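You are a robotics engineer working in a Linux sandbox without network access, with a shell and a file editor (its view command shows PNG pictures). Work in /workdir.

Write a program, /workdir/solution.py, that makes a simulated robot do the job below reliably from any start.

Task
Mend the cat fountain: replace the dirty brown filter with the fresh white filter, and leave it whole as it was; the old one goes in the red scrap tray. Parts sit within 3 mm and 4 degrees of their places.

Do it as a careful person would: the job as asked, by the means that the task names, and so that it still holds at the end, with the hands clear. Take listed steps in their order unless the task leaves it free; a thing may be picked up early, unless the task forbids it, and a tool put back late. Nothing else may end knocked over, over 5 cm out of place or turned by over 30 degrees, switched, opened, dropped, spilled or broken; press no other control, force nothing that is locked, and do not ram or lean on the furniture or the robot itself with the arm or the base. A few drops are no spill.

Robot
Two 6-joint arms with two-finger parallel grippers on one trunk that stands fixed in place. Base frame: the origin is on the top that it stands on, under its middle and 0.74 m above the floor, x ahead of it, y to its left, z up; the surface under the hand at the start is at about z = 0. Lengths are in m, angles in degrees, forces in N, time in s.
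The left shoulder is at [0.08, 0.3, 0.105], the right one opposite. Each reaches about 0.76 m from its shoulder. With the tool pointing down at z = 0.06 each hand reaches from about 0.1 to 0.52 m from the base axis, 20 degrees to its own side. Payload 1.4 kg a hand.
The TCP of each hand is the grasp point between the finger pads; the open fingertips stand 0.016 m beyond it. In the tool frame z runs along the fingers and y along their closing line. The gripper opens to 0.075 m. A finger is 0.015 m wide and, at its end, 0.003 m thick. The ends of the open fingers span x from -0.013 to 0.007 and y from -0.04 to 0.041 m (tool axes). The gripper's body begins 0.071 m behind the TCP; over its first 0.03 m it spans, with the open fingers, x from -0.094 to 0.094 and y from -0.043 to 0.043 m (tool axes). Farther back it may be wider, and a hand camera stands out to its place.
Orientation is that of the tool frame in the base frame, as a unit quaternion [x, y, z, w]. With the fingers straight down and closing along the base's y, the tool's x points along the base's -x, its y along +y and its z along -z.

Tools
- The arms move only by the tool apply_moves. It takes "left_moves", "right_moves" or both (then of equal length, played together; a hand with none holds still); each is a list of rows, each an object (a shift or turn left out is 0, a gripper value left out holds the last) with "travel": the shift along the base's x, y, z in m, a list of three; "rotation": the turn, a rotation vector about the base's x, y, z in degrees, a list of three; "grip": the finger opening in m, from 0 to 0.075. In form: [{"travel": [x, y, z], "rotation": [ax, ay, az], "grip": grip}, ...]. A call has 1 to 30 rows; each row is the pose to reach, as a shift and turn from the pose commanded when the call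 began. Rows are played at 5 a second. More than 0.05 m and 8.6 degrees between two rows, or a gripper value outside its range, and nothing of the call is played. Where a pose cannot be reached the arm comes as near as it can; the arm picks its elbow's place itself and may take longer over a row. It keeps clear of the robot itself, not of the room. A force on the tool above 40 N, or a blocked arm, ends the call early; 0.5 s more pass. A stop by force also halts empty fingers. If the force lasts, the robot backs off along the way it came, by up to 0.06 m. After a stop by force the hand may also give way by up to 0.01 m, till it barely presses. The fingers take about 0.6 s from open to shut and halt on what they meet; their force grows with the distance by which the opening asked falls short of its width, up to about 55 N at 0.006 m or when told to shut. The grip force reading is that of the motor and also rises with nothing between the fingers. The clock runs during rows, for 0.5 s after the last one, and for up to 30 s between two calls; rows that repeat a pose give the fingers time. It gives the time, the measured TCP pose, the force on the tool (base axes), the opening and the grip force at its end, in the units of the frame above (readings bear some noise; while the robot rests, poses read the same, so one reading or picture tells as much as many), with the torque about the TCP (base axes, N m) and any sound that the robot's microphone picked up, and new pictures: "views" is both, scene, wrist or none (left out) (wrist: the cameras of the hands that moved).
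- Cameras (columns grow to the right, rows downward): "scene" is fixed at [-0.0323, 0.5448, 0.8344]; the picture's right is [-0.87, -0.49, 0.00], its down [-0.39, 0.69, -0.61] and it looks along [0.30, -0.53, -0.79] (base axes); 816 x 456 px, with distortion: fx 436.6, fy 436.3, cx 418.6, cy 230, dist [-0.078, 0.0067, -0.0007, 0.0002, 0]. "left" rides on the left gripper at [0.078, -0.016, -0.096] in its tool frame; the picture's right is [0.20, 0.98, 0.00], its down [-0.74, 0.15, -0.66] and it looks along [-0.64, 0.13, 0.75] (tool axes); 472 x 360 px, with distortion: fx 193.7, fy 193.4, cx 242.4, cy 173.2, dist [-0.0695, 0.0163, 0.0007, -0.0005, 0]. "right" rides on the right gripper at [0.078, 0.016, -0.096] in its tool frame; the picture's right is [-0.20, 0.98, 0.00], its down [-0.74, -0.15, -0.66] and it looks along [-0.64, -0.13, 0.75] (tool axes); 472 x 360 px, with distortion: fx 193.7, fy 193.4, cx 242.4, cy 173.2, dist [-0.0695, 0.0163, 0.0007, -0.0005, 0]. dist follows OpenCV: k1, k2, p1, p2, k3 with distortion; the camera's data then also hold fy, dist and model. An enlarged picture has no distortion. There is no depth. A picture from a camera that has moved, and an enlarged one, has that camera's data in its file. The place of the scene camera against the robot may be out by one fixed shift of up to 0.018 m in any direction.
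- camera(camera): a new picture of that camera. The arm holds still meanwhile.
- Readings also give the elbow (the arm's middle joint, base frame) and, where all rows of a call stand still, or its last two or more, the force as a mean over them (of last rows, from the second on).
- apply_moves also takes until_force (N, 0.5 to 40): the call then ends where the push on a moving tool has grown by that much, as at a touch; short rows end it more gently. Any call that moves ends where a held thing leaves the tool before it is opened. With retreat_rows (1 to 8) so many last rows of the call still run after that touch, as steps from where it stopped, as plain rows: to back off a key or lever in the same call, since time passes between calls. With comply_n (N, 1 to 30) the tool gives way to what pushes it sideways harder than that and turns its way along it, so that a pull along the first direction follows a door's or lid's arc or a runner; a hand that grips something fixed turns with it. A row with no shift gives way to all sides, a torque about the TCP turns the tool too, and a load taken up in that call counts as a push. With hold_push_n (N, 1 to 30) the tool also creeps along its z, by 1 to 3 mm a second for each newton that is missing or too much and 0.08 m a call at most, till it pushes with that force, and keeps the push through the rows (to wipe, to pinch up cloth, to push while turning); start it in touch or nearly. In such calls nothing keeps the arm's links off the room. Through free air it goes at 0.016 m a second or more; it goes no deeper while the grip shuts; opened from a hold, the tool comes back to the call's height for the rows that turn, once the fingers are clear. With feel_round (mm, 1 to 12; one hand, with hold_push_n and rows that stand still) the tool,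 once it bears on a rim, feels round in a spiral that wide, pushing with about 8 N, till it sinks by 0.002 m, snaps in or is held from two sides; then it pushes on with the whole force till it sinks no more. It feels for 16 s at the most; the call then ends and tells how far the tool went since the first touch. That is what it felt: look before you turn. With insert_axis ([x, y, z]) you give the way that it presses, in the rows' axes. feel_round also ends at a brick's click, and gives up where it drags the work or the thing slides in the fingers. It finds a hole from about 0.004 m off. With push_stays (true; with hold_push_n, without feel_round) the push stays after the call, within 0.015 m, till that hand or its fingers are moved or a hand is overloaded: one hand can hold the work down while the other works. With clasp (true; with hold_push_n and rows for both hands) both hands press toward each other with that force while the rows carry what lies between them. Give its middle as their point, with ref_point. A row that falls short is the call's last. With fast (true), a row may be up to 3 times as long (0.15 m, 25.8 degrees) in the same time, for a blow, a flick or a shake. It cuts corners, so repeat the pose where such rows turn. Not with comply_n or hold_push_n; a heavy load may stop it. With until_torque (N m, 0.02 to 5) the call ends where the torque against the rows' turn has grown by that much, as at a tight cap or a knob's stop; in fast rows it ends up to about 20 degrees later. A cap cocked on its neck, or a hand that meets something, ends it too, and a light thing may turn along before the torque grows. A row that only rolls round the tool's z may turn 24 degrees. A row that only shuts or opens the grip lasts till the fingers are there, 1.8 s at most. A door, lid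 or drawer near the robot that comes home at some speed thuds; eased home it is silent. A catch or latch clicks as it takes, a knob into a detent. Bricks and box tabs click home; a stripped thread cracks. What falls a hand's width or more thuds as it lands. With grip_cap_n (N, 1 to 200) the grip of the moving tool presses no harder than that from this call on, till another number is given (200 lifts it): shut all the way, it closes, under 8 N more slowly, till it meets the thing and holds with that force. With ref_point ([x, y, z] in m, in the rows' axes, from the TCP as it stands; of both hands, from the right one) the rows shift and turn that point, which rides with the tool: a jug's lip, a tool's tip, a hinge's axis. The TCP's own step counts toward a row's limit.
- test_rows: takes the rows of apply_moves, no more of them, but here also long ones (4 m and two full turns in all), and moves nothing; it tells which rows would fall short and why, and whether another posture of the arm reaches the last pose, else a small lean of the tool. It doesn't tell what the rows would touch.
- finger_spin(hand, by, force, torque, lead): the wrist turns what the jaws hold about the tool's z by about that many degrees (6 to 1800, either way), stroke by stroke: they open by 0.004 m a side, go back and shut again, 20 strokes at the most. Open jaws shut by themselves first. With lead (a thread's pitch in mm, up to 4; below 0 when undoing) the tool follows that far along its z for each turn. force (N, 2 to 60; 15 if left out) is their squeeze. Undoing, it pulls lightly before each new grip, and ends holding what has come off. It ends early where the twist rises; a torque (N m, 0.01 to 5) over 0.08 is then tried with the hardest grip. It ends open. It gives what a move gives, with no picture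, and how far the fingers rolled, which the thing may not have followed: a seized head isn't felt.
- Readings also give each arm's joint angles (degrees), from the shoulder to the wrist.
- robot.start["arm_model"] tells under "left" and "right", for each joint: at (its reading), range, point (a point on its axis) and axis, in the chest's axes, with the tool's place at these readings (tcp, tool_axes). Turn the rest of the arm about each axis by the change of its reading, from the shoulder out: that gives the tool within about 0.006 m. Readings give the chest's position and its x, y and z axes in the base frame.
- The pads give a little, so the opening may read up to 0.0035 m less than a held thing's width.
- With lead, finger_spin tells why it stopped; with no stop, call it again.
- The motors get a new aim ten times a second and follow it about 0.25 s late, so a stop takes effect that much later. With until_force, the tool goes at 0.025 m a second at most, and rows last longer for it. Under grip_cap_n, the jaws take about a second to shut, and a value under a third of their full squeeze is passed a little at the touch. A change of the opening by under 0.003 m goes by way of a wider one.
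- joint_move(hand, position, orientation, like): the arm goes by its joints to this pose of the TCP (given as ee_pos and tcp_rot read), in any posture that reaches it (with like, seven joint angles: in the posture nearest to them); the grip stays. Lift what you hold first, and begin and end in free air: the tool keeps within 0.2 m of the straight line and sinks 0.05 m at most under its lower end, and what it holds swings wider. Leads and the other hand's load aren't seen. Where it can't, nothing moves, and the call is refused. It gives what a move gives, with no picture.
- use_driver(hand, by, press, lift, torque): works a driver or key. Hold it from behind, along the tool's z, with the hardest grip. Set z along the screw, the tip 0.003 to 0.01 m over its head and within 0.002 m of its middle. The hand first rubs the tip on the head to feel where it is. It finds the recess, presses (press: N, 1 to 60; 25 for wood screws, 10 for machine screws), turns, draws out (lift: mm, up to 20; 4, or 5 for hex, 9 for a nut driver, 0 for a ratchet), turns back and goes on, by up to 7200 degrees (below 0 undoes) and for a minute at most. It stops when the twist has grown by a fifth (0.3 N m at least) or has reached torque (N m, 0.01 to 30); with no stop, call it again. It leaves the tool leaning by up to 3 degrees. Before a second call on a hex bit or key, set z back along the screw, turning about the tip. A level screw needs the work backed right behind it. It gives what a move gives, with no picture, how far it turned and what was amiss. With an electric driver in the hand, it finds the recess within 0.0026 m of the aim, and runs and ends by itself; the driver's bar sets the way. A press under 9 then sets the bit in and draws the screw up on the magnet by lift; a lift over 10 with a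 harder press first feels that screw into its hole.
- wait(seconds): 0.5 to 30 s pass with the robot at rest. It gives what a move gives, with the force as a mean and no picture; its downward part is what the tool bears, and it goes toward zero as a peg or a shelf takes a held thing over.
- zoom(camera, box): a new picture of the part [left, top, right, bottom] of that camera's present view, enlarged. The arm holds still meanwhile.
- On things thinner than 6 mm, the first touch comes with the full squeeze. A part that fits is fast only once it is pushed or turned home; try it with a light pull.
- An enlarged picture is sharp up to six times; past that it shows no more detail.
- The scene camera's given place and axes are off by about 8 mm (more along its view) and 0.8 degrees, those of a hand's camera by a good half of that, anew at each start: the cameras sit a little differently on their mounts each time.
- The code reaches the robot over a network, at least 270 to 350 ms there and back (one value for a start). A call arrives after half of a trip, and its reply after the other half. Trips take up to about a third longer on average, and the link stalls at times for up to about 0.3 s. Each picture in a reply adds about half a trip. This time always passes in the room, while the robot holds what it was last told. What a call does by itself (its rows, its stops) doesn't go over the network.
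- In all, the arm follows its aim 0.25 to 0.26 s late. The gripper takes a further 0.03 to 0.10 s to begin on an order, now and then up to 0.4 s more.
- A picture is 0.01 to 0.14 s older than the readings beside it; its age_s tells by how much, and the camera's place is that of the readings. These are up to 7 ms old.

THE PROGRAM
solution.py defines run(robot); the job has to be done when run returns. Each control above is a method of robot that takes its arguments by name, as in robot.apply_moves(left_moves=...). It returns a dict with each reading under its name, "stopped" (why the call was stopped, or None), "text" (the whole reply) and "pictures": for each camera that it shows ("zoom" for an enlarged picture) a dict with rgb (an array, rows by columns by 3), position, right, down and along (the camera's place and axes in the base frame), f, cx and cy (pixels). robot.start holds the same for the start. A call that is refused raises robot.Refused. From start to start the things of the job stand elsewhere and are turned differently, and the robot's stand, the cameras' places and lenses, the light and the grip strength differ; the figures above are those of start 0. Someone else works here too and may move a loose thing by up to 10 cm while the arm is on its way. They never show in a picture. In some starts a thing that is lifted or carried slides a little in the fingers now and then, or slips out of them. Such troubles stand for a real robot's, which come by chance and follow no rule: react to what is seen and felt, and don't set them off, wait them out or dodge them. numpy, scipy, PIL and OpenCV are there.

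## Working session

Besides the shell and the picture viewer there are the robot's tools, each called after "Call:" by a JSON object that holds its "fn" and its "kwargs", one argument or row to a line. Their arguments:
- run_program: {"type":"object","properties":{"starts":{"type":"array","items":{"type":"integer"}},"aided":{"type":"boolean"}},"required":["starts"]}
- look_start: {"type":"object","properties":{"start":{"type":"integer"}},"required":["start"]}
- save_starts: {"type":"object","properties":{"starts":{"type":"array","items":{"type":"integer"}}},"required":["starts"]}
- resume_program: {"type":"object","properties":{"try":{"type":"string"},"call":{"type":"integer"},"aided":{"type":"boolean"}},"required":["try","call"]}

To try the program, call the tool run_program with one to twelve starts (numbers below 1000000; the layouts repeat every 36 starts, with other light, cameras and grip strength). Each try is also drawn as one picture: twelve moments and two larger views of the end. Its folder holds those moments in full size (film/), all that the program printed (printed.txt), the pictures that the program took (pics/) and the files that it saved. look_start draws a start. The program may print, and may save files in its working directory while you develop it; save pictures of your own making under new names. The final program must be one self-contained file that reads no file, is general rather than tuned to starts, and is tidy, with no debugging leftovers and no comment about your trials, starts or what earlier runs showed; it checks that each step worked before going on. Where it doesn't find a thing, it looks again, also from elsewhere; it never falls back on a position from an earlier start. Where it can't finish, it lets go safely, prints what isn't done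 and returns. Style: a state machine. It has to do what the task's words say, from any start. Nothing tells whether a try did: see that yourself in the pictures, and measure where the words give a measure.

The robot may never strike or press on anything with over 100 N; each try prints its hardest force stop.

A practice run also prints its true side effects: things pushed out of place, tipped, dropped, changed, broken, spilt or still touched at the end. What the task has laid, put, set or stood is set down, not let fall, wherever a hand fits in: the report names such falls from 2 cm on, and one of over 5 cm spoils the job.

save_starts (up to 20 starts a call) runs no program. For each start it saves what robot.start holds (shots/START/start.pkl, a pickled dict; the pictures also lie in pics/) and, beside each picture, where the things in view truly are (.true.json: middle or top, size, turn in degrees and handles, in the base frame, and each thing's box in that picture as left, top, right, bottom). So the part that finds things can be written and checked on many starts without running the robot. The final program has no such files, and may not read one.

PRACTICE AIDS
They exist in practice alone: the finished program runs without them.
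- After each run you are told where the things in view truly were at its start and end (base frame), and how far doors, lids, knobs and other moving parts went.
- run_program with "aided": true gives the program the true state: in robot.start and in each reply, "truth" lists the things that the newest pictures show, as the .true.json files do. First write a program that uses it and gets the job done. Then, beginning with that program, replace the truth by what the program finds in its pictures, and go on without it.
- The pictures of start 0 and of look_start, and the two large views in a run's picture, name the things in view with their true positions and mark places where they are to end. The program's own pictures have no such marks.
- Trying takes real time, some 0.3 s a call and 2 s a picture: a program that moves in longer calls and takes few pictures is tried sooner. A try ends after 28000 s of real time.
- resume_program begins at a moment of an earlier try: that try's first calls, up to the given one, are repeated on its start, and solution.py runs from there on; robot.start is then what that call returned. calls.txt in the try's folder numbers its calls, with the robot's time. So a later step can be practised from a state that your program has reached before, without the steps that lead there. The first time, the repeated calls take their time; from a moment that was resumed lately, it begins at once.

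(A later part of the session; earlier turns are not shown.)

View /workdir/dev/a.jpg

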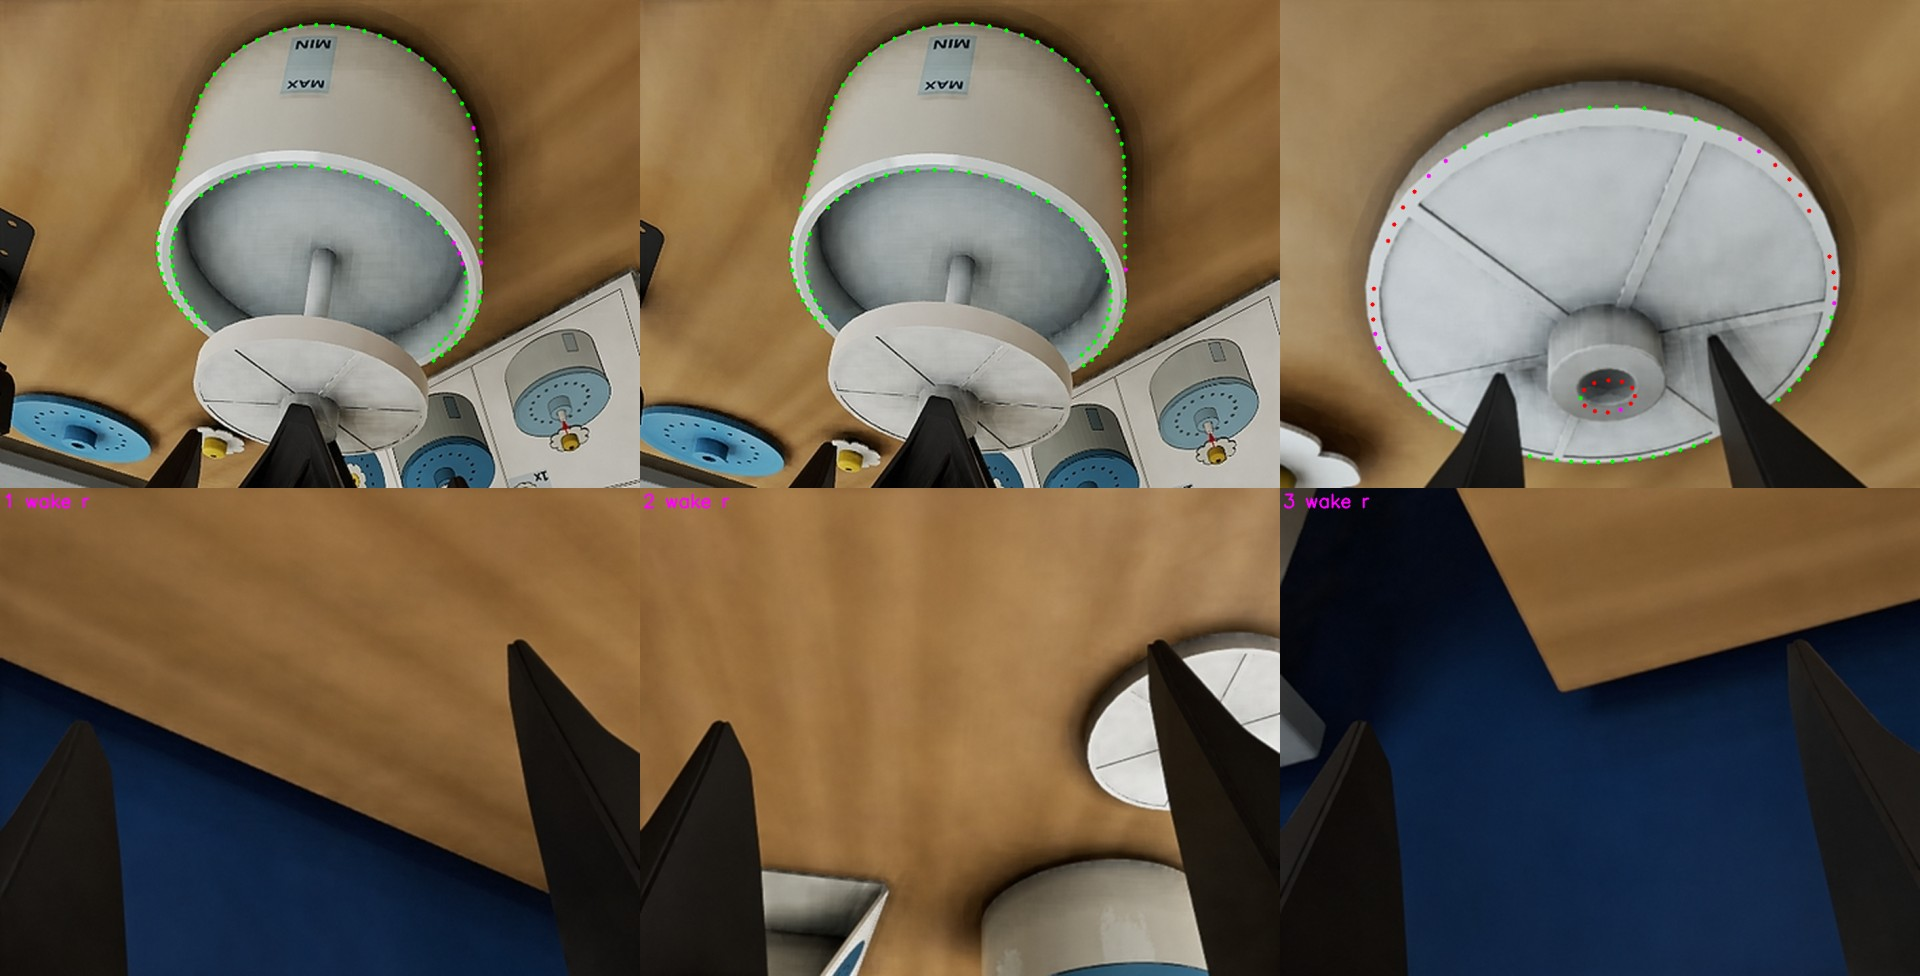

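```bash
cd /workdir; ls; wc -l dev/src/*; cat dev/mk.sh; cat dev/src/10_geom.py dev/src/20_view.py dev/src/25_parts.py
```

```text
__pycache__
dev
pics
runs
shots
solution.py
start0
  147 dev/src/10_geom.py
   99 dev/src/20_view.py
  102 dev/src/25_parts.py
  197 dev/src/30_fit.py
  187 dev/src/40_arm.py
   62 dev/src/50_calib.py
   77 dev/src/60_plan.py
  448 dev/src/70_job.py
 1319 total
#!/bin/bash
cd /workdir; if [ "$1" = final ]; then cat dev/src/*.py > solution.py; else cat dev/src/*.py dev/logger.py > solution.py; fi
python3 -m py_compile solution.py && wc -l solution.py; python3 -m pyflakes solution.py 2>/dev/null
"""Mends the cat fountain.

The daisy and the dish are lifted off the basin's pipe and laid aside, the dirty filter goes into the scrap tray,
and the fresh filter, the dish and the daisy are threaded back on. Things are found by colour and measured by
fitting their outlines to the pictures of the hands' cameras; `Job` is the state machine that does the work.
"""
from collections import Counter
from dataclasses import dataclass, replace
from enum import Enum
from functools import lru_cache
from itertools import product

import cv2
import numpy as np
from scipy import ndimage
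from scipy.optimize import least_squares
from scipy.spatial.transform import Rotation

UP = np.array([0.0, 0.0, 1.0])
SIDES = ("left", "right")


# ---------------------------------------------------------------- geometry

def rot(vector):
    """Rotation matrix of a rotation vector in radians."""
    return cv2.Rodrigues(np.asarray(vector, float))[0]


def rot_z(degrees):
    return rot([0.0, 0.0, np.radians(degrees)])


def rot_vector(matrix):
    return Rotation.from_matrix(matrix).as_rotvec()


def unit(vector):
    return vector / np.linalg.norm(vector, axis=-1, keepdims=True)


def norm(vector):
    return float(np.linalg.norm(vector))


def at_height(point, z):
    return np.array([point[0], point[1], z])


def wrap(angle, period=360.0):
    return (angle + period / 2) % period - period / 2


def heading(degrees):
    return rot_z(degrees)[:, 0]


def ring(radius, z, angles):
    return np.stack([radius * np.cos(angles), radius * np.sin(angles), z + 0 * angles], -1)


class Pose:
    """A place p and a rotation R."""

    def __init__(self, p, R=None):
        self.p = np.array(p, float)
        self.R = np.eye(3) if R is None else np.array(R, float)

    def __matmul__(self, other):
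        return Pose(self.p + self.R @ other.p, self.R @ other.R)

    def inverse(self):
        return Pose(-self.R.T @ self.p, self.R.T)

    def apply(self, points):
        return np.asarray(points) @ self.R.T + self.p

    def shifted(self, by):
        return Pose(self.p + by, self.R)

    def turned(self, degrees):
        """Turned about its own z axis."""
        return Pose(self.p, self.R @ rot_z(degrees))

    def level(self, z):
        return Pose(at_height(self.p, z), rot_z(self.yaw))

    def angle_to(self, other):
        return float(np.degrees(norm(rot_vector(other.R @ self.R.T))))

    def toward(self, other, share):
        turn = rot(share * rot_vector(other.R @ self.R.T))
        return Pose(self.p + share * (other.p - self.p), turn @ self.R)

    @property
    def tilt(self):
        return float(np.degrees(np.arccos(np.clip(self.R[2, 2], -1, 1))))

    @property
    def yaw(self):
        return float(np.degrees(np.arctan2(self.R[1, 0] - self.R[0, 1], self.R[0, 0] + self.R[1, 1])))


class Chain:
    """The kinematics of one arm, in the degrees of its six joints."""

    JOINTS = [0, 1, 3, 4, 5, 6]

    def __init__(self, model, chest):
        self.zero = np.array(model["at"])[self.JOINTS]
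        self.limits = np.array(model["range"])[self.JOINTS]
        self.points = np.array(model["point"])[self.JOINTS] + chest
        self.axes = unit(np.array(model["axis"])[self.JOINTS])
        axes = Rotation.from_matrix(np.array(model["tool_axes"]).T).as_matrix()
        self.tool = Pose(np.array(model["tcp"]) + chest, axes)

    def frames(self, q):
        """The tool's pose, and a point and the axis of each joint."""
        R, t, points, axes = np.eye(3), np.zeros(3), [], []
        for point, axis, angle in zip(self.points, self.axes, np.radians(q - self.zero)):
            points.append(R @ point + t)
            axes.append(R @ axis)
            turn = rot(axis * angle)
            t, R = t + R @ (point - turn @ point), R @ turn
        return Pose(t, R) @ self.tool, np.array(points), np.array(axes)

    def forward(self, q):
        return self.frames(q)[0]

    def jacobian(self, q):
        """Shift and turn of the tool for a radian of each joint."""
        tool, points, axes = self.frames(q)
        return tool, np.cross(axes, tool.p - points).T, axes.T

    def inverse(self, pose, q):
        """The joints nearest to q that give the pose, and whether they do."""
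        q = np.array(q, float)
        for _ in range(40):
            tool, shift, turn = self.jacobian(q)
            miss = np.r_[pose.p - tool.p, 0.2 * rot_vector(pose.R @ tool.R.T)]
            if norm(miss) < 2e-5:
                return q, True
            J = np.vstack([shift, 0.2 * turn])
            step = np.degrees(np.linalg.solve(J.T @ J + 1e-5 * np.eye(6), J.T @ miss))
            q += step * min(1.0, 20.0 / np.abs(step).max())
        return q, False



# ---------------------------------------------------------------- pictures

class View:
    """A picture with the pose and the lens of its camera."""

    def __init__(self, picture):
        self.rgb = np.asarray(picture["rgb"]).astype(np.float32)
        axes = np.array([picture["right"], picture["down"], picture["along"]]).T
        self.pose = Pose(picture["position"], Rotation.from_matrix(axes).as_matrix())
        self.f = picture["f"]
        self.K = np.array([[self.f, 0, picture["cx"]], [0, picture.get("fy", self.f), picture["cy"]], [0, 0, 1.0]])
        self.dist = np.array(picture.get("dist", np.zeros(5)), float)
        self.size = np.array(self.rgb.shape[1::-1])
        self.channels, self.masks = contrasts(self.rgb), colours(self.rgb)

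    def project(self, points):
        """Pixels of points; those far outside the field of view land far outside the picture."""
        c = (points - self.pose.p) @ self.pose.R
        x, y = (c[..., i] / np.maximum(c[..., 2], 1e-4) for i in (0, 1))
        r2 = np.minimum(x * x + y * y, 4.0)
        k1, k2, p1, p2, k3 = self.dist
        gain = 1 + r2 * (k1 + r2 * (k2 + r2 * k3))
        xs, ys = np.clip(x, -2, 2), np.clip(y, -2, 2)
        u = x * gain + 2 * p1 * xs * ys + p2 * (r2 + 2 * xs * xs)
        v = y * gain + 2 * p2 * xs * ys + p1 * (r2 + 2 * ys * ys)
        return np.stack([self.K[0, 0] * u + self.K[0, 2], self.K[1, 1] * v + self.K[1, 2]], -1)

    def rays(self, pixels):
        flat = cv2.undistortPoints(np.array(pixels, float).reshape(-1, 1, 2), self.K, self.dist).reshape(-1, 2)
        return np.c_[flat, np.ones(len(flat))] @ self.pose.R.T

    def on_plane(self, pixels, plane):
        """Where the pixels' rays meet the xy plane of a pose, in that pose's axes."""
        eye, rays = plane.inverse().apply(self.pose.p), self.rays(pixels) @ plane.R
        return eye - rays * (eye[2] / rays[:, 2:])

    def inside(self, pixels, margin=1.0):
        return ((pixels >= margin) & (pixels <= self.size - 1 - margin)).all(-1)

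    def scale(self, point):
        """Pixels to a metre at the point."""
        return self.f / max((point - self.pose.p) @ self.pose.R[:, 2], 0.02)

    def shows(self, points, covers=()):
        """Which points are in the picture, and behind neither a gripper nor one of the covers."""
        pixels = self.project(points)
        shown = self.inside(pixels, 4) & (sample(self.masks["gripper"], pixels) < 0.5)
        for cover in covers:
            shown &= ~cover.hides(points, self.pose.p)
        return shown


@dataclass
class Cover:
    """A cylinder round a pose's z axis that hides what lies behind it."""
    pose: Pose
    radius: float
    low: float
    high: float

    def hides(self, points, eye):
        points, eye = self.pose.inverse().apply(points), self.pose.inverse().apply(eye)
        rays = eye - points
        ends = np.sort((np.array([self.low, self.high]) - points[..., 2:]) / (rays[..., 2:] + 1e-9))
        first, last = np.maximum(ends[..., 0], 0.0), np.minimum(ends[..., 1], 1.0)
        points, rays = points[..., :2], rays[..., :2]
        nearest = np.clip(-(points * rays).sum(-1) / ((rays ** 2).sum(-1) + 1e-12), first, last)
        return (last > first) & (np.linalg.norm(points + nearest[..., None] * rays, axis=-1) < self.radius)


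def contrasts(rgb):
    """For each colour, a picture in which things of that colour are bright."""
    r, g, b = cv2.split(rgb)
    return {"white": np.minimum(r, b), "blue": b - r, "yellow": np.minimum(r, g) - b, "brown": 1.5 * (g - b),
            "red": r - g, "light": g}


def colours(rgb):
    """For each colour, where the picture shows it. The dirty filter is a little greener than the wood."""
    hue, saturation, value = cv2.split(cv2.cvtColor(cv2.blur(rgb, (3, 3)) / 255, cv2.COLOR_RGB2HSV))
    warm = (hue > 20) & (hue < 52) & (saturation > 0.28) & (saturation < 0.78) & (value > 0.22)
    greener = hue > (np.percentile(hue[warm], 35) + 4 if warm.any() else 0)
    black = ((rgb.max(2) < 62) & (np.ptp(rgb, axis=2) < 16)).astype(np.uint8)
    black = cv2.morphologyEx(black, cv2.MORPH_OPEN, np.ones((3, 3), np.uint8))
    masks = {"wood": warm & ~greener,
             "brown": warm & greener,
             "white": (saturation < 0.24) & (value > 0.36),
             "blue": (hue > 180) & (hue < 213) & (saturation > 0.28) & (value > 0.27),
             "red": (np.abs(wrap(hue)) < 16) & (saturation > 0.5) & (value > 0.18),
             "gripper": cv2.dilate(black, np.ones((7, 7), np.uint8))}
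    return {name: mask.astype(np.float32) for name, mask in masks.items()}


def sample(image, pixels):
    """The image's values at a list or a grid of pixels."""
    x, y = (np.atleast_2d(np.clip(pixels[..., i], -9999, 9999)).astype(np.float32) for i in (0, 1))
    return cv2.remap(image, x, y, cv2.INTER_LINEAR, borderMode=cv2.BORDER_REPLICATE).reshape(pixels.shape[:-1])


# ---------------------------------------------------------------- the things and their shapes

class Edge:
    """An edge round a thing's axis, given as (radius, height); the colour's contrast falls outward if sign > 0.

    A wall has a foot and a top: it shows its foot where it faces the camera, else its top, and at the heights
    of `sides` its two flanks. `shape` scales the radius by the angle.
    """

    def __init__(self, colour, sign, foot, top=None, count=72, sides=None, shape=np.ones_like, far_only=False):
        self.colour, self.sign, self.foot, self.top = colour, sign, foot, top or foot
        self.sides, self.shape, self.far_only = sides, shape, far_only
        self.angles = (np.arange(count) + 0.5) * 2 * np.pi / count

    def points(self, eye):
        """Points, tangents and outward directions in the thing's axes, seen from the eye."""
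        (r0, z0), (r1, z1) = self.foot, self.top
        a, flare = self.angles, (r1 - r0) / max(z1 - z0, 1e-6)
        line = ring(self.shape(a), 0.0, a)
        tangents = unit(ring(self.shape(a + 0.01), 0.0, a + 0.01) - ring(self.shape(a - 0.01), 0.0, a - 0.01))
        outward = np.cross(tangents, UP)
        facing = ((eye - line * r0 - z0 * UP) * (outward - flare * UP)).sum(1) > 0
        points = np.where(facing[:, None], line * r0 + z0 * UP, line * r1 + z1 * UP)
        if self.far_only:
            points, tangents, outward = points[~facing], tangents[~facing], outward[~facing]
        reach = (r0 + flare * (eye[2] - z0)) / max(norm(eye[:2]), 1e-6)
        if self.sides is not None and abs(reach) < 0.95:
            heights = np.tile(self.sides, 2)
            a = np.arctan2(eye[1], eye[0]) + np.repeat([-1, 1], len(self.sides)) * np.arccos(reach)
            points = np.vstack([points, ring(r0 + flare * (heights - z0), heights, a)])
            tangents = np.vstack([tangents, ring(flare, 1.0, a)])
            outward = np.vstack([outward, ring(1.0, 0.0, a)])
        return points, tangents, outward


@dataclass(frozen=True, eq=False)
class Thing:
    """A thing's shape in its own axes, z up from its foot."""
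    name: str
    colour: str
    radius: float
    body: tuple                 # between these heights it has about that radius
    height: float
    edges: tuple
    hub: tuple = (0.0, 0.0)     # radius and lower end of what stands up in its middle
    period: float = 360.0       # it looks the same after this turn
    seat: float = 0.0           # height of its foot in the whole fountain
    bore: float = 0.0           # height of its bore's mouth
    grip: float = 0.0           # height at which it is held; 0 for what isn't handled
    width: float = 0.0          # the opening that holds it

    def bounds(self, pose, margin):
        around = np.radians(np.arange(0, 360, 15))
        return pose.apply(np.vstack([ring(self.radius + margin, z, around) for z in (0.0, self.body[1])]
                                    + [(self.height + margin) * UP]))

    def in_shade(self):
        """As it looks when its wall lies in shade, so that its top edge is its outline."""
        wall, *others = self.edges
        return replace(self, edges=(Edge(wall.colour, wall.sign, wall.top), *others))

    def covers(self, pose):
        return [Cover(pose, self.radius + 0.004, self.body[0] - 0.003, self.body[1] + 0.003),
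                Cover(pose, self.hub[0] + 0.003, 0.0, self.height + 0.003)]


def petals(angles):
    return 1 - 0.169 * np.abs(wrap(angles, np.pi / 4) / (np.pi / 8)) ** 3.2


def tray_sides(angles):
    return (np.abs(np.cos(angles)) ** 10 + np.abs(np.sin(angles) * 19 / 17) ** 10) ** -0.1


FILTER_SHAPE = dict(radius=0.063, body=(0.0, 0.012), height=0.026, hub=(0.017, 0.01), period=60.0, seat=0.056,
                    grip=0.02, width=0.0305)

BASIN = Thing("basin", "white", 0.09, (0.006, 0.083), 0.125, hub=(0.0075, 0.056), edges=(
    Edge("white", 1, (0.08545, 0.0058), (0.08967, 0.0833), sides=np.linspace(0.01, 0.07, 9)),
    Edge("white", -1, (0.0824, 0.083)),
    Edge("white", 1, (0.00705, 0.09), (0.00705, 0.1233), 12, np.linspace(0.095, 0.12, 5), far_only=True)))
DIRTY_FILTER = Thing("dirty filter", "brown", **FILTER_SHAPE, edges=(
    Edge("brown", 1, (0.0628, 0.0005), (0.0628, 0.012)),
    Edge("light", -1, (0.0596, 0.012))))
FRESH_FILTER = Thing("fresh filter", "white", **FILTER_SHAPE, edges=(
    Edge("white", 1, (0.0628, 0.0005), (0.0628, 0.012)),
    Edge("light", -1, (0.0075, 0.0256), count=12)))
DISH = Thing("dish", "blue", 0.091, (0.004, 0.014), 0.029, hub=(0.019, 0.009), period=20.0, seat=0.08, bore=0.005,
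             grip=0.018, width=0.0386, edges=(Edge("blue", 1, (0.0905, 0.0046), (0.0905, 0.014)),))
DAISY = Thing("daisy", "white", 0.036, (0.015, 0.018), 0.036, hub=(0.0155, 0.017), period=45.0, seat=0.112,
              grip=0.025, width=0.0275, edges=(
    Edge("white", 1, (0.037, 0.0152), (0.037, 0.0172), 96, shape=petals),
    Edge("yellow", 1, (0.0146, 0.0173), (0.0146, 0.0317), 32, np.linspace(0.02, 0.028, 4)),
    Edge("light", -1, (0.0037, 0.036), count=12)))
TRAY = Thing("tray", "red", 0.092, (0.004, 0.022), 0.025, period=180.0, edges=(
    Edge("red", 1, (0.093, 0.002), (0.095, 0.024), 96, shape=tray_sides),))

FILTERS = (DIRTY_FILTER, FRESH_FILTER)
DISH_HOLES = (0.0548, 0.009)    # radius and height of the ring of holes
TRAY_FLOOR = 0.004
```

```bash
cd /workdir; cat dev/src/30_fit.py dev/src/40_arm.py
```

```text
# ---------------------------------------------------------------- measuring a thing in a picture

def match_edges(view, thing, pose, reach, covers):
    """For each visible point of the thing's edges: the point, its normal in the picture, the nearest strong
    edge pixel within reach (m) along that normal, and whether there is one."""
    eye, scale = pose.inverse().apply(view.pose.p), view.scale(pose.p)
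    count = int(np.ceil(max(reach * scale, 2.0) * 2))
    steps = np.arange(-count - 4, count + 5) / 2
    hub = Cover(pose, *thing.hub, thing.height)
    found = [(np.zeros((0, 3)), np.zeros((0, 2)), np.zeros((0, 2)), np.zeros(0, bool))]
    for edge in thing.edges:
        model, tangents, outward = edge.points(eye)
        if len(model) == 0:
            continue
        points = pose.apply(model)
        if edge.foot[0] > hub.radius:
            keep = view.shows(points, [hub, *covers])
        elif edge.sign > 0:
            keep = view.shows(points, covers)
        else:
            keep = view.inside(view.project(points), 4)
        if not keep.any():
            continue
        model, points = model[keep], points[keep]
        pixels = view.project(points)
        along = unit(view.project(points + 1e-4 * tangents[keep] @ pose.R.T) - pixels)
        normals = along[:, ::-1] * [1, -1]
        out = view.project(points + 1e-4 * outward[keep] @ pose.R.T) - pixels
        normals *= np.where((normals * out).sum(1) < 0, -1, 1)[:, None]
        grid = pixels[:, None] + steps[:, None] * normals[:, None]
        profile = sum(sample(view.channels[edge.colour], grid + k * along[:, None]) for k in (-1, 0, 1)) / 3
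        fall = -2 * edge.sign * ndimage.gaussian_filter1d(profile, 1.5, axis=1, order=1)[:, 3:-3]
        peaks = (fall[:, 1:-1] >= fall[:, :-2]) & (fall[:, 1:-1] > fall[:, 2:])
        merit = peaks * np.sqrt(np.maximum(fall[:, 1:-1], 0)) * np.exp(-(steps[4:-4] / steps[-5]) ** 2 / 2)
        best, rows = merit.argmax(1), np.arange(len(model))
        left, peak, right = (fall[rows, best + k] for k in range(3))
        offset = steps[4:-4][best] + 0.25 * (left - right) / np.minimum(left - 2 * peak + right, -1e-6)
        good = (merit.max(1) > 0) & (peak > 2.5)
        found.append((model, normals, pixels + np.where(good, offset, 0)[:, None] * normals, good))
    return tuple(np.concatenate(column) for column in zip(*found))


def nudged(pose, x):
    return Pose(pose.p + x[:3], rot(x[3:]) @ pose.R)


def adjust(misses, pose, prior, spread, tolerance, noise):
    """A robust Gauss-Newton fit of a pose. misses(pose) are in metres; spread is the prior's, in m and radians."""
    for _ in range(3):
        base = misses(pose)
        J = np.stack([(misses(nudged(pose, 1e-5 * axis)) - base) / 1e-5 for axis in np.eye(6)], 1)
        weights = np.clip(1 - (base / tolerance) ** 2, 0, None) ** 2 / noise ** 2
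        drift = np.r_[pose.p - prior.p, rot_vector(pose.R @ prior.R.T)]
        H = J.T @ (J * weights[:, None]) + np.diag(spread ** -2.0)
        pose = nudged(pose, -np.linalg.solve(H, J.T @ (weights * base) + drift / spread ** 2))
    return pose


def fit_outline(view, thing, guess, spread, covers, reach):
    """The pose whose edges fit the picture best, and the share of its visible edge points that it explains."""
    pose, share = guess, 0.0
    while reach > 0.0009:
        model, normals, pixels, good = match_edges(view, thing, pose, reach, covers)
        if good.sum() < 15:
            return guess, 0.0
        scale = view.scale(pose.p)

        def misses(trial):
            return ((view.project(trial.apply(model[good])) - pixels[good]) * normals[good]).sum(1) / scale

        pose = adjust(misses, pose, guess, spread, max(0.9 * reach, 1.5 / scale), max(0.0008, reach / 2))
        near = 0.0015 if thing is TRAY else 0.0005
        share = (np.abs(misses(pose)) < max(near, 0.8 / scale)).sum() / max(len(good), 40)
        reach *= 0.68
    return pose, share


def dark_dots(view):
    """The middles of the small dark spots that blue surrounds."""
    blue = view.rgb[..., 2]
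    around = cv2.morphologyEx(blue, cv2.MORPH_CLOSE, np.ones((33, 33), np.uint8))
    count, labels, boxes, _ = cv2.connectedComponentsWithStats((blue < 0.6 * around).astype(np.uint8))
    dots = []
    for label, (x, y, w, h, _) in enumerate(boxes[1:], 1):
        if max(w, h) > 32 or min(x, y) < 2 or x + w + 2 > view.size[0] or y + h + 2 > view.size[1]:
            continue
        window = np.s_[y - 2:y + h + 2, x - 2:x + w + 2]
        rest = labels[window] != label
        if np.percentile(view.channels["blue"][window][rest], 15) > 18:
            depth = np.clip(0.9 * np.median(blue[window][rest]) - blue[window], 1e-6, None)
            dots.append(np.array(ndimage.center_of_mass(depth))[::-1] + [x - 2, y - 2])
    return np.array(dots).reshape(-1, 2)


def fit_holes(view, dots, guess):
    """The dish's pose from its ring of holes, or None."""
    radius, z = DISH_HOLES
    pose, spread, step = guess, np.array([0.05, 0.05, 0.05, 0.3, 0.3, 0.5]), np.radians(DISH.period)
    for reach in (0.012, 0.006, 0.003, 0.001):
        flat = view.on_plane(dots, pose @ Pose(z * UP))
        on_ring = np.abs(np.hypot(*flat[:, :2].T) - radius) < reach
        if on_ring.sum() < 6:
            return None
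        angles, pixels = np.arctan2(flat[on_ring, 1], flat[on_ring, 0]), dots[on_ring]
        phase = np.angle(np.exp(2j * np.pi * angles / step).sum()) * step / (2 * np.pi)
        model = ring(radius, z, np.round((angles - phase) / step) * step)
        scale = view.scale(pose.p)

        def misses(trial):
            return (view.project(trial.apply(model)) - pixels).ravel() / scale

        pose = adjust(misses, pose.turned(np.degrees(phase)), guess, spread, 2 * reach, 0.0002)
    close = np.linalg.norm(misses(pose).reshape(-1, 2), axis=1) < max(0.0003, 0.5 / scale)
    if close.sum() < max(6, 0.8 * len(close)):
        return None
    return pose.turned(wrap(guess.yaw - pose.yaw) - wrap(guess.yaw - pose.yaw, DISH.period))


def ribs_aligned(view, pose, covers):
    """A filter's pose, turned by the least that lays its x axis along a rib."""
    angles = np.radians(np.arange(360.0))
    points = pose.apply(np.stack([ring(r, 0.0115, angles) for r in np.linspace(0.032, 0.054, 12)]))
    light = sample(view.channels["light"], view.project(points))
    shown = view.shows(points, [*covers, Cover(pose, 0.019, 0.0, 0.028)])
    change = (ndimage.gaussian_filter1d(light, 0.7, axis=1, order=1, mode="wrap") * shown).sum(0)
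    lines = np.sqrt(np.abs(change) / np.maximum(shown.sum(0), 6))
    folded = ndimage.gaussian_filter1d(lines.reshape(6, 60).sum(0), 2.5, mode="wrap")
    return pose.turned(wrap(folded.argmax(), 60))


def measure(view, thing, guess, rough=False, covers=()):
    """The thing's pose as the picture shows it, or None. A rough guess may be centimetres off and turned any way."""
    reach = min(0.02, thing.radius / 3.5) if rough else 0.007
    if not thing.grip:
        spread = np.array([0.03, 0.03, 0.002, 0.007, 0.007, 0.3])
    elif rough:
        spread = np.array([0.04, 0.04, 0.03, 0.2, 0.2, 0.3])
    else:
        spread = np.array([0.01, 0.01, 0.005, 0.04, 0.04, 0.2])
    if thing is DISH:
        dots = dark_dots(view)
        if len(dots) < 6:
            return None
        return fit_holes(view, dots, guess) or fit_holes(
            view, dots, fit_outline(view, DISH, guess, spread, covers, reach)[0])
    turns = {DAISY: (0, 15, -15), TRAY: range(0, 180, 20)}.get(thing, (0,)) if rough else (0,)
    in_basin = thing in FILTERS and abs(guess.p[2] - thing.seat) < 0.02
    looks = [thing, thing.in_shade()] if in_basin else [thing]
    pose, share = max((fit_outline(view, look, guess.turned(turn), spread, covers, reach)
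                       for look, turn in product(looks, turns)), key=lambda fit: fit[1])
    if share < 0.6:
        return None
    return ribs_aligned(view, pose, covers) if thing in FILTERS else pose


# ---------------------------------------------------------------- searching the table

CELL = 0.004
TABLE = np.stack(np.meshgrid(np.arange(-0.1, 0.72, CELL), np.arange(-0.8, 0.8, CELL), [0.0], indexing="ij"), -1)[:, :, 0]


def from_above(view, image, z, covers=()):
    """An image of the view laid out on the table's grid at a height; 0 where the view doesn't show it."""
    points = TABLE + z * UP
    return sample(image, view.project(points)) * view.shows(points, covers)


def ring_mean(image, inner, outer):
    steps = np.arange(-np.ceil(outer / CELL), np.ceil(outer / CELL) + 1) * CELL
    distance = np.hypot(*np.meshgrid(steps, steps))
    kernel = ((distance >= inner) & (distance <= outer)).astype(np.float32)
    return cv2.filter2D(image.astype(np.float32), -1, kernel / kernel.sum(), borderType=cv2.BORDER_CONSTANT)


def search(view, thing, z, covers=()):
    """Places where a patch of the thing's colour and size stands at a height, with a score for each."""
    signs = view.masks[thing.colour] - view.masks["wood"]
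    patch = np.minimum(*(from_above(view, signs, z + height, covers) for height in thing.body))
    score = (ring_mean(patch, 0.0, 0.95 * thing.radius)
             - 1.5 * ring_mean(patch > 0, 1.1 * thing.radius, 1.1 * thing.radius + 0.02))
    places = []
    while len(places) < 3 and score.max() > 0.2:
        best = np.unravel_index(score.argmax(), score.shape)
        places.append((float(score[best]), at_height(TABLE[best], z)))
        score[np.linalg.norm(TABLE - TABLE[best], axis=-1) < 1.2 * thing.radius] = 0
    return places


def free_room(view):
    """For each cell of the table's grid, how far smooth bare wood reaches round it."""
    light = view.channels["light"]
    smooth = np.abs(cv2.GaussianBlur(light, (0, 0), 0.8) - cv2.GaussianBlur(light, (0, 0), 3)) < 0.06 * light
    bare = cv2.erode(view.masks["wood"] * smooth, np.ones((3, 3), np.uint8))
    cells = np.pad(from_above(view, bare, 0.0) > 0.5, 1).astype(np.uint8)
    return cv2.distanceTransform(cells, cv2.DIST_L2, 5)[1:-1, 1:-1] * CELL


# ---------------------------------------------------------------- arms

OPEN = 0.075
TIP_CORNER = np.array([0.0035, 0.0, 0.016])     # in the tool's axes, between the fingertips' corners that the camera sees
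PINCH = np.array([0.0, 0.0, 0.010])             # the point between the fingers by which parts are held
HOUSING = np.array([[a * x, b * y, -0.071] for x, y in ((0.094, 0.043), (0.043, 0.094)) for a in (-1, 1) for b in (-1, 1)])
DEAD_BAND = np.array([0.34, 0.85, 0.52, 0.62, 0.68, 0.58])   # degrees that friction holds each joint back
TRAVEL_HEIGHT = 0.19                            # the empty hand passes over the whole fountain at this height
LOOKOUTS = (0, -55, 55)                         # directions in which a hand looks over the table; > 0 is its own side


class Trouble(Exception):
    """Something didn't go as it should."""


class Arm:
    """One arm with its camera. Its poses are true ones: the readings corrected by the calibration."""

    def __init__(self, robot, side):
        self.robot, self.side = robot, side
        start = robot.start
        self.chain = Chain(start["arm_model"][side], np.array(start["chest position"]))
        self.base = at_height(self.chain.points[0], 0.0)
        self.errors = np.zeros(12)          # joint offsets (degrees), camera shift (mm) and turn (degrees)
        self.q = self.chain.zero
        self.take(start)
        self.command, self.q_command = self.reading, self.q
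        self.heard = ""
        self.sag = np.zeros(6)              # the middle of each joint's dead band
        self.lens = View(start["pictures"][side])
        self.mount = self.reading.inverse() @ self.lens.pose

    def take(self, reply):
        """Takes the readings of a reply."""
        side = self.side
        self.reading = Pose(reply[side + "_ee_pos"], Rotation.from_quat(reply[side + "_tcp_rot"]).as_matrix())
        self.q = self.chain.inverse(self.reading, self.q)[0]
        self.opening = reply[side + "_gripper_width"]

    @property
    def pose(self):
        return self.chain.forward(self.q + self.errors[:6])

    def camera_pose(self, q, errors):
        mount = Pose(self.mount.p + 1e-3 * errors[6:9], rot(np.radians(errors[9:])) @ self.mount.R)
        return self.chain.forward(q + errors[:6]) @ mount

    def azimuth(self, point):
        return float(np.degrees(np.arctan2(point[1] - self.base[1], point[0] - self.base[0])))

    def radius(self, point):
        return norm(point[:2] - self.base[:2])

    def within(self, point, near, far):
        """The nearest point whose distance from the arm's base lies between the two."""
        return at_height(self.base + np.clip(self.radius(point), near, far) * heading(self.azimuth(point)), point[2])

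    def stance(self, point, lean, spin=0.0):
        """The tool at a point, its fingers leaning away from the arm's base, then turned about the vertical."""
        return Pose(point, rot_z(self.azimuth(point) + spin) @ rot([0, -np.radians(lean), 0]) @ np.diag([-1, 1, -1]))

    def easy_stance(self, point, least=15.0, spin=0.0):
        """The stance with the smallest lean that the arm reaches, or None."""
        stances = (self.stance(point, lean, spin) for lean in np.arange(least, least + 30, 2))
        return next((stance for stance in stances if self.joints(stance)[1]), None)

    def lookout(self, direction):
        return self.easy_stance(self.base + 0.18 * heading(direction * np.sign(self.base[1])) + 0.21 * UP)

    def joints(self, pose, near=None):
        """The readings that give a true pose, and whether they are well within reach."""
        if near is None:
            near = np.array([self.azimuth(pose.p) * self.chain.axes[0, 2], 0, 100, 60, 90, 0])
        q, found = self.chain.inverse(pose, near + self.errors[:6])
        q = q - self.errors[:6]
        low, high = self.chain.limits.T
        return q, found and bool((q > low + 4).all() and (q < high - 4).all() and q[2] > 28)

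    def row(self, pose):
        return {"travel": (pose.p - self.command.p).tolist(),
                "rotation": np.degrees(rot_vector(pose.R @ self.command.R.T)).tolist()}

    def permits(self, poses):
        """Whether the robot's own check lets the arm go through these poses."""
        rows = [self.row(self.chain.forward(self.joints(pose)[0])) for pose in poses]
        return "every row is in reach" in self.robot.test_rows(**{self.side + "_moves": rows})["text"]

    def send(self, commands, grip=None):
        """Plays a list of joint commands."""
        stages = []
        for last, q in zip([self.q_command, *commands], commands):
            a, b = self.chain.forward(last), self.chain.forward(q)
            count = int(max(norm(b.p - a.p) / 0.043, a.angle_to(b) / 7.5)) + 1
            stages += list(np.linspace(last, q, count + 1)[1:])
        for first in range(0, len(stages), 30):
            batch = stages[first:first + 30]
            rows = [self.row(self.chain.forward(q)) for q in batch]
            if grip is not None:
                rows[0]["grip"] = float(np.clip(grip, 0.0, OPEN))
            reply = self.robot.apply_moves(**{self.side + "_moves": rows})
            self.take(reply)
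            self.heard += str(reply.get("heard", ""))
            self.command, self.q_command = self.chain.forward(batch[-1]), batch[-1]
            if reply["stopped"] or norm(self.reading.p - self.command.p) > 0.05:
                self.command, self.q_command, self.sag = self.reading, self.q, np.zeros(6)
                raise Trouble(f"the {self.side} arm was stopped ({reply['stopped'] or 'it fell short'})")

    def play(self, path, grip=None, free=True):
        """Runs through a list of joint readings, each joint's command leading by its dead band.
        A move in free air also shows where the middle of each dead band lies."""
        lead = np.clip((self.q_command - self.q - self.sag) / DEAD_BAND, -1, 1)
        commands, before = [], self.q
        for last, q in zip([before, *path], path):
            lead = np.clip(lead + (q - last) / 0.06, -1, 1)
            commands.append(np.clip(q + self.sag + lead * DEAD_BAND, *self.chain.limits.T))
        self.send(commands + commands[-1:], grip)
        if free:
            lag = self.q_command - self.q
            followed = (np.abs(self.q - before) > 0.25) & (np.abs(lead) == 1)
            self.sag = self.sag + 0.35 * followed * (lag - lead * DEAD_BAND - self.sag)
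            self.sag = np.clip(self.sag, lag - 1.15 * DEAD_BAND, lag + 1.15 * DEAD_BAND)

    def move(self, *poses, step=0.03, grip=None, free=True):
        """Moves in straight lines through true poses."""
        path = [self.q]
        for last, pose in zip([self.pose, *poses], poses):
            count = int(max(norm(pose.p - last.p) / step, last.angle_to(pose) / 4.5)) + 1
            for i in range(count):
                path.append(self.joints(last.toward(pose, (i + 1) / count), path[-1])[0])
        self.play(path[1:], grip, free)

    def travel(self, goal, height=TRAVEL_HEIGHT, grip=None):
        """Goes up to a height, over to the goal without cutting close by the arm's base, and down."""
        here = self.pose
        if norm(goal.p - here.p) < 0.008 and here.angle_to(goal) < 2 and grip is None:
            return
        start, end = (Pose(at_height(pose.p, max(pose.p[2], height)), pose.R) for pose in (here, goal))
        near = min(0.21, self.radius(start.p), self.radius(end.p))
        way = [start.toward(end, share) for share in np.linspace(0, 1, int(norm(end.p - start.p) / 0.056) + 2)]
        self.move(*[Pose(self.within(pose.p, near, np.inf), pose.R) for pose in way], goal, grip=grip)

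    def go_home(self):
        self.travel(self.lookout(0))

    def settle(self, pose, within=0.001):
        for _ in range(4):
            if norm(self.pose.p - pose.p) < within:
                break
            self.move(pose, step=0.01)

    def lower(self, goal):
        """Sinks to a pose in short stages, and no farther once something bears the tool. The soft joints keep
        the push to a few newtons. Returns how far above the pose the tool stays."""
        start = self.pose
        count = int(norm(goal.p - start.p) / 0.012) + 1
        for i in range(count):
            aim = start.toward(goal, (i + 1) / count)
            self.move(aim, step=0.004, free=False)
            if self.pose.p[2] - aim.p[2] > 0.007:
                break
        return self.pose.p[2] - goal.p[2]

    def relax(self):
        """Takes the push off what the tool bears on."""
        self.play([self.q], free=False)

    def grip(self, opening):
        self.send([self.q_command] * 5, opening)

    def look(self, points=None):
        """A new picture of the hand's camera, enlarged to the points if there are any."""
        self.lens.pose = self.camera_pose(self.q, self.errors)
        if points is None:
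            picture = self.robot.camera(camera=self.side)["pictures"][self.side]
        else:
            pixels = np.clip(self.lens.project(points), 0, self.lens.size - 1)
            middle, span = (pixels.max(0) + pixels.min(0)) / 2, np.ptp(pixels, axis=0) + 10
            half = np.clip((span / self.lens.size).max(), 1 / 6, 1) * self.lens.size / 2
            middle = np.clip(middle, half, self.lens.size - half)
            box = [int(round(value)) for value in np.r_[middle - half, middle + half]]
            picture = self.robot.zoom(camera=self.side, box=box)["pictures"]["zoom"]
        view = View(picture)
        self.q = self.chain.inverse(view.pose @ self.mount.inverse(), self.q)[0]
        view.pose = self.camera_pose(self.q, self.errors)
        return view
```

```bash
cd /workdir; cat dev/src/50_calib.py dev/src/60_plan.py
```

```text
# ---------------------------------------------------------------- calibration

def finger_tips(view, tool, opening):
    """The middle between the open fingers' tips in the tool's axes as the picture shows it, or None."""
    brightness, pixels = view.rgb.max(2), []
    along, across = np.meshgrid(np.arange(-18, 18, 0.1), np.arange(-14, 14, 0.1), indexing="ij")
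    apart = opening + 0.003
    for sign in (-1, 1):
        tip = TIP_CORNER + [0, sign * apart / 2, 0]
        middle, beyond = view.project(tool.apply([tip, tip + 0.002 * UP]))
        axis = unit(beyond - middle) * view.scale(tool.apply(tip)) * 1e-3
        grid = middle + along[..., None] * axis + across[..., None] * [-axis[1], axis[0]]
        patch = sample(brightness, grid)
        dark = patch < (np.percentile(patch, 3) + np.percentile(patch, 70)) / 2
        labels = cv2.connectedComponents(dark.astype(np.uint8))[1]
        finger = labels == np.bincount(labels[0], minlength=2)[1:].argmax() + 1
        rows = np.nonzero(finger.sum(1) > 12)[0]
        if len(rows) < 20 or rows[-1] > len(patch) - 5 or finger[rows[-1] - 15].sum() > 70:
            return None
        end = rows[-1]
        pixels.append(grid[end, int(round(np.nonzero(finger[end - 15:end + 1])[1].mean()))])
    rays = view.rays(pixels) @ tool.R
    depths = np.linalg.lstsq(np.c_[-rays[0], rays[1]], [0, apart, 0], rcond=None)[0]
    tips = rays * depths[:, None]
    if norm(tips[1] - tips[0] - [0, apart, 0]) > 0.002:
        return None
    return tool.inverse().apply(view.pose.p) + tips.mean(0)


class Calibration:
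    """Finds both arms' joint offsets and camera mounts from views of the fingertips and of the resting dish."""

    SPREAD = np.array([2.0, 1.5, 3.0, 3.0, 2.0, 2.0, 5.0, 5.0, 5.0, 0.4, 0.4, 0.4])

    def __init__(self, arms):
        self.arms, self.shifts, self.sightings = arms, {}, []

    def add_tips(self, arm, tips):
        self.shifts[arm] = arm.errors[6:9] + 1e3 * (TIP_CORNER - tips)
        arm.errors[6:9] = self.shifts[arm]

    def add_dish(self, arm, dish):
        """Takes the dish as the arm's camera sees it now. Returns its corrected pose, and whether all views agree."""
        seen = arm.camera_pose(arm.q, arm.errors).inverse() @ dish
        self.sightings.append((arm, arm.q, seen))
        fit = least_squares(self.misses, np.concatenate([each.errors for each in self.arms]),
                            max_nfev=8, loss="soft_l1", f_scale=3)
        for each, errors in zip(self.arms, fit.x.reshape(-1, 12)):
            each.errors = errors.copy()
        return arm.camera_pose(arm.q, arm.errors) @ seen, np.abs(fit.fun).max() < 7

    def misses(self, x):
        errors = dict(zip(self.arms, x.reshape(-1, 12)))
        poses = [arm.camera_pose(q, errors[arm]) @ seen for arm, q, seen in self.sightings]
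        places = np.array([[*pose.p[:2], wrap(pose.yaw - poses[0].yaw, DISH.period)] for pose in poses])
        return np.concatenate(
            [errors[arm] / self.SPREAD for arm in self.arms]
            + [(errors[arm][6:9] - shift) / 0.4 for arm, shift in self.shifts.items()]
            + [np.r_[(pose.p[2] - DISH.seat) / 0.001, np.degrees(pose.R[:2, 2]) / 0.15] for pose in poses]
            + [((places - places.mean(0)) / [0.001, 0.001, 0.2]).ravel()])


# ---------------------------------------------------------------- planning

CARRY_HEIGHT = 0.14     # a carried part's foot passes over the pipe at this height


def gripping(arm, part, pose, lean, spin):
    """The tool's pose that holds the part by its hub, tilted as the part is."""
    pinch = pose.apply(part.grip * UP)
    R = pose.R @ rot_z(-pose.yaw) @ arm.stance(pinch, lean, spin).R
    return Pose(pinch - R @ PINCH, R)


def clears_fountain(tool, fountain):
    housing = tool.apply(HOUSING) - fountain
    return not ((np.hypot(*housing[:, :2].T) < BASIN.radius + 0.015) & (housing[:, 2] < BASIN.body[1] + 0.012)).any()


def plan_grip(arm, part, pose, goal, fountain, turn_free):
    """The easiest way for the arm to take the part from its pose to the goal, or None: the part's pose in the
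    tool's axes, and the goal, turned as it suits (by the part's period, or any way if turn_free)."""
    @lru_cache(maxsize=None)
    def ends(lean, spin, at_goal):
        end = goal if at_goal else pose
        low = gripping(arm, part, end, lean, spin)
        high = gripping(arm, part, end.level(CARRY_HEIGHT), lean, spin)
        return [high, low, high] if clears_fountain(low, fountain) and arm.joints(high)[1] and arm.joints(low)[1] else []

    swing = arm.azimuth(goal.p) - arm.azimuth(pose.p)
    first, step = (swing, 10.0) if turn_free else (wrap(goal.yaw - pose.yaw), part.period)
    options = []
    for lean, spin, periods in product((15, 11, 19, 7, 23, 27, 31), range(-60, 61, 10), range(-9, 10)):
        turn = first + periods * step
        goal_spin = round(wrap(spin + turn - swing))
        if abs(goal_spin) <= 60:
            unlike_before = periods != 0 and part is not FRESH_FILTER and not turn_free
            cost = abs(lean - 15) + 0.15 * abs(spin) + 0.25 * abs(goal_spin) + 20 * unlike_before
            options.append((cost, lean, spin, goal_spin, turn))
    checks = 0
    for _, lean, spin, goal_spin, turn in sorted(options):
        if ends(lean, spin, False) and ends(lean, goal_spin, True):
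            if arm.permits(ends(lean, spin, False) + ends(lean, goal_spin, True)):
                return gripping(arm, part, pose, lean, spin).inverse() @ pose, Pose(goal.p, rot_z(pose.yaw + turn))
            checks += 1
            if checks > 60:
                break
    return None


def watch_pose(arm, fountain):
    """Where the arm's camera sees the basin and a part over it from the side, or None."""
    for turn in (0, 25, -25, 50, -50):
        direction = arm.azimuth(fountain) + turn
        point = arm.within(fountain - 0.16 * heading(direction) + 0.26 * UP, 0.0, 0.42)
        if arm.radius(point) > 0.14:
            pose = arm.easy_stance(point, 36, direction - arm.azimuth(point))
            if pose:
                return pose
    return None


def parking_spot(arm, part, room, fountain):
    """The best place on bare table for the part, or None. The dish gets the first choice."""
    from_base, from_fountain = TABLE - arm.base, TABLE - fountain
    radius, distance = np.linalg.norm(from_base, axis=-1), np.linalg.norm(from_fountain, axis=-1)
    past_fountain = np.abs(np.cross(unit(from_base), fountain - arm.base)[..., 2]) < 0.17
    usable = (radius > 0.235) & (radius < 0.43) & (distance > 0.24) & (from_base[..., 0] > 0) & ~past_fountain
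    cost = 0.3 * distance + np.abs(radius - 0.29) + 2 * np.maximum(from_fountain[..., 0] - 0.03, 0)
    for each in (DISH, DAISY):
        spare = room - each.radius
        merit = np.where(usable & (spare > 0.025), 4 * np.minimum(spare, 0.06) - cost, -np.inf)
        spot = TABLE[np.unravel_index(merit.argmax(), merit.shape)] if merit.max() > -np.inf else None
        if each is part:
            return spot
        if spot is not None:
            room = np.minimum(room, np.linalg.norm(TABLE - spot, axis=-1) - each.radius - 0.025)
```

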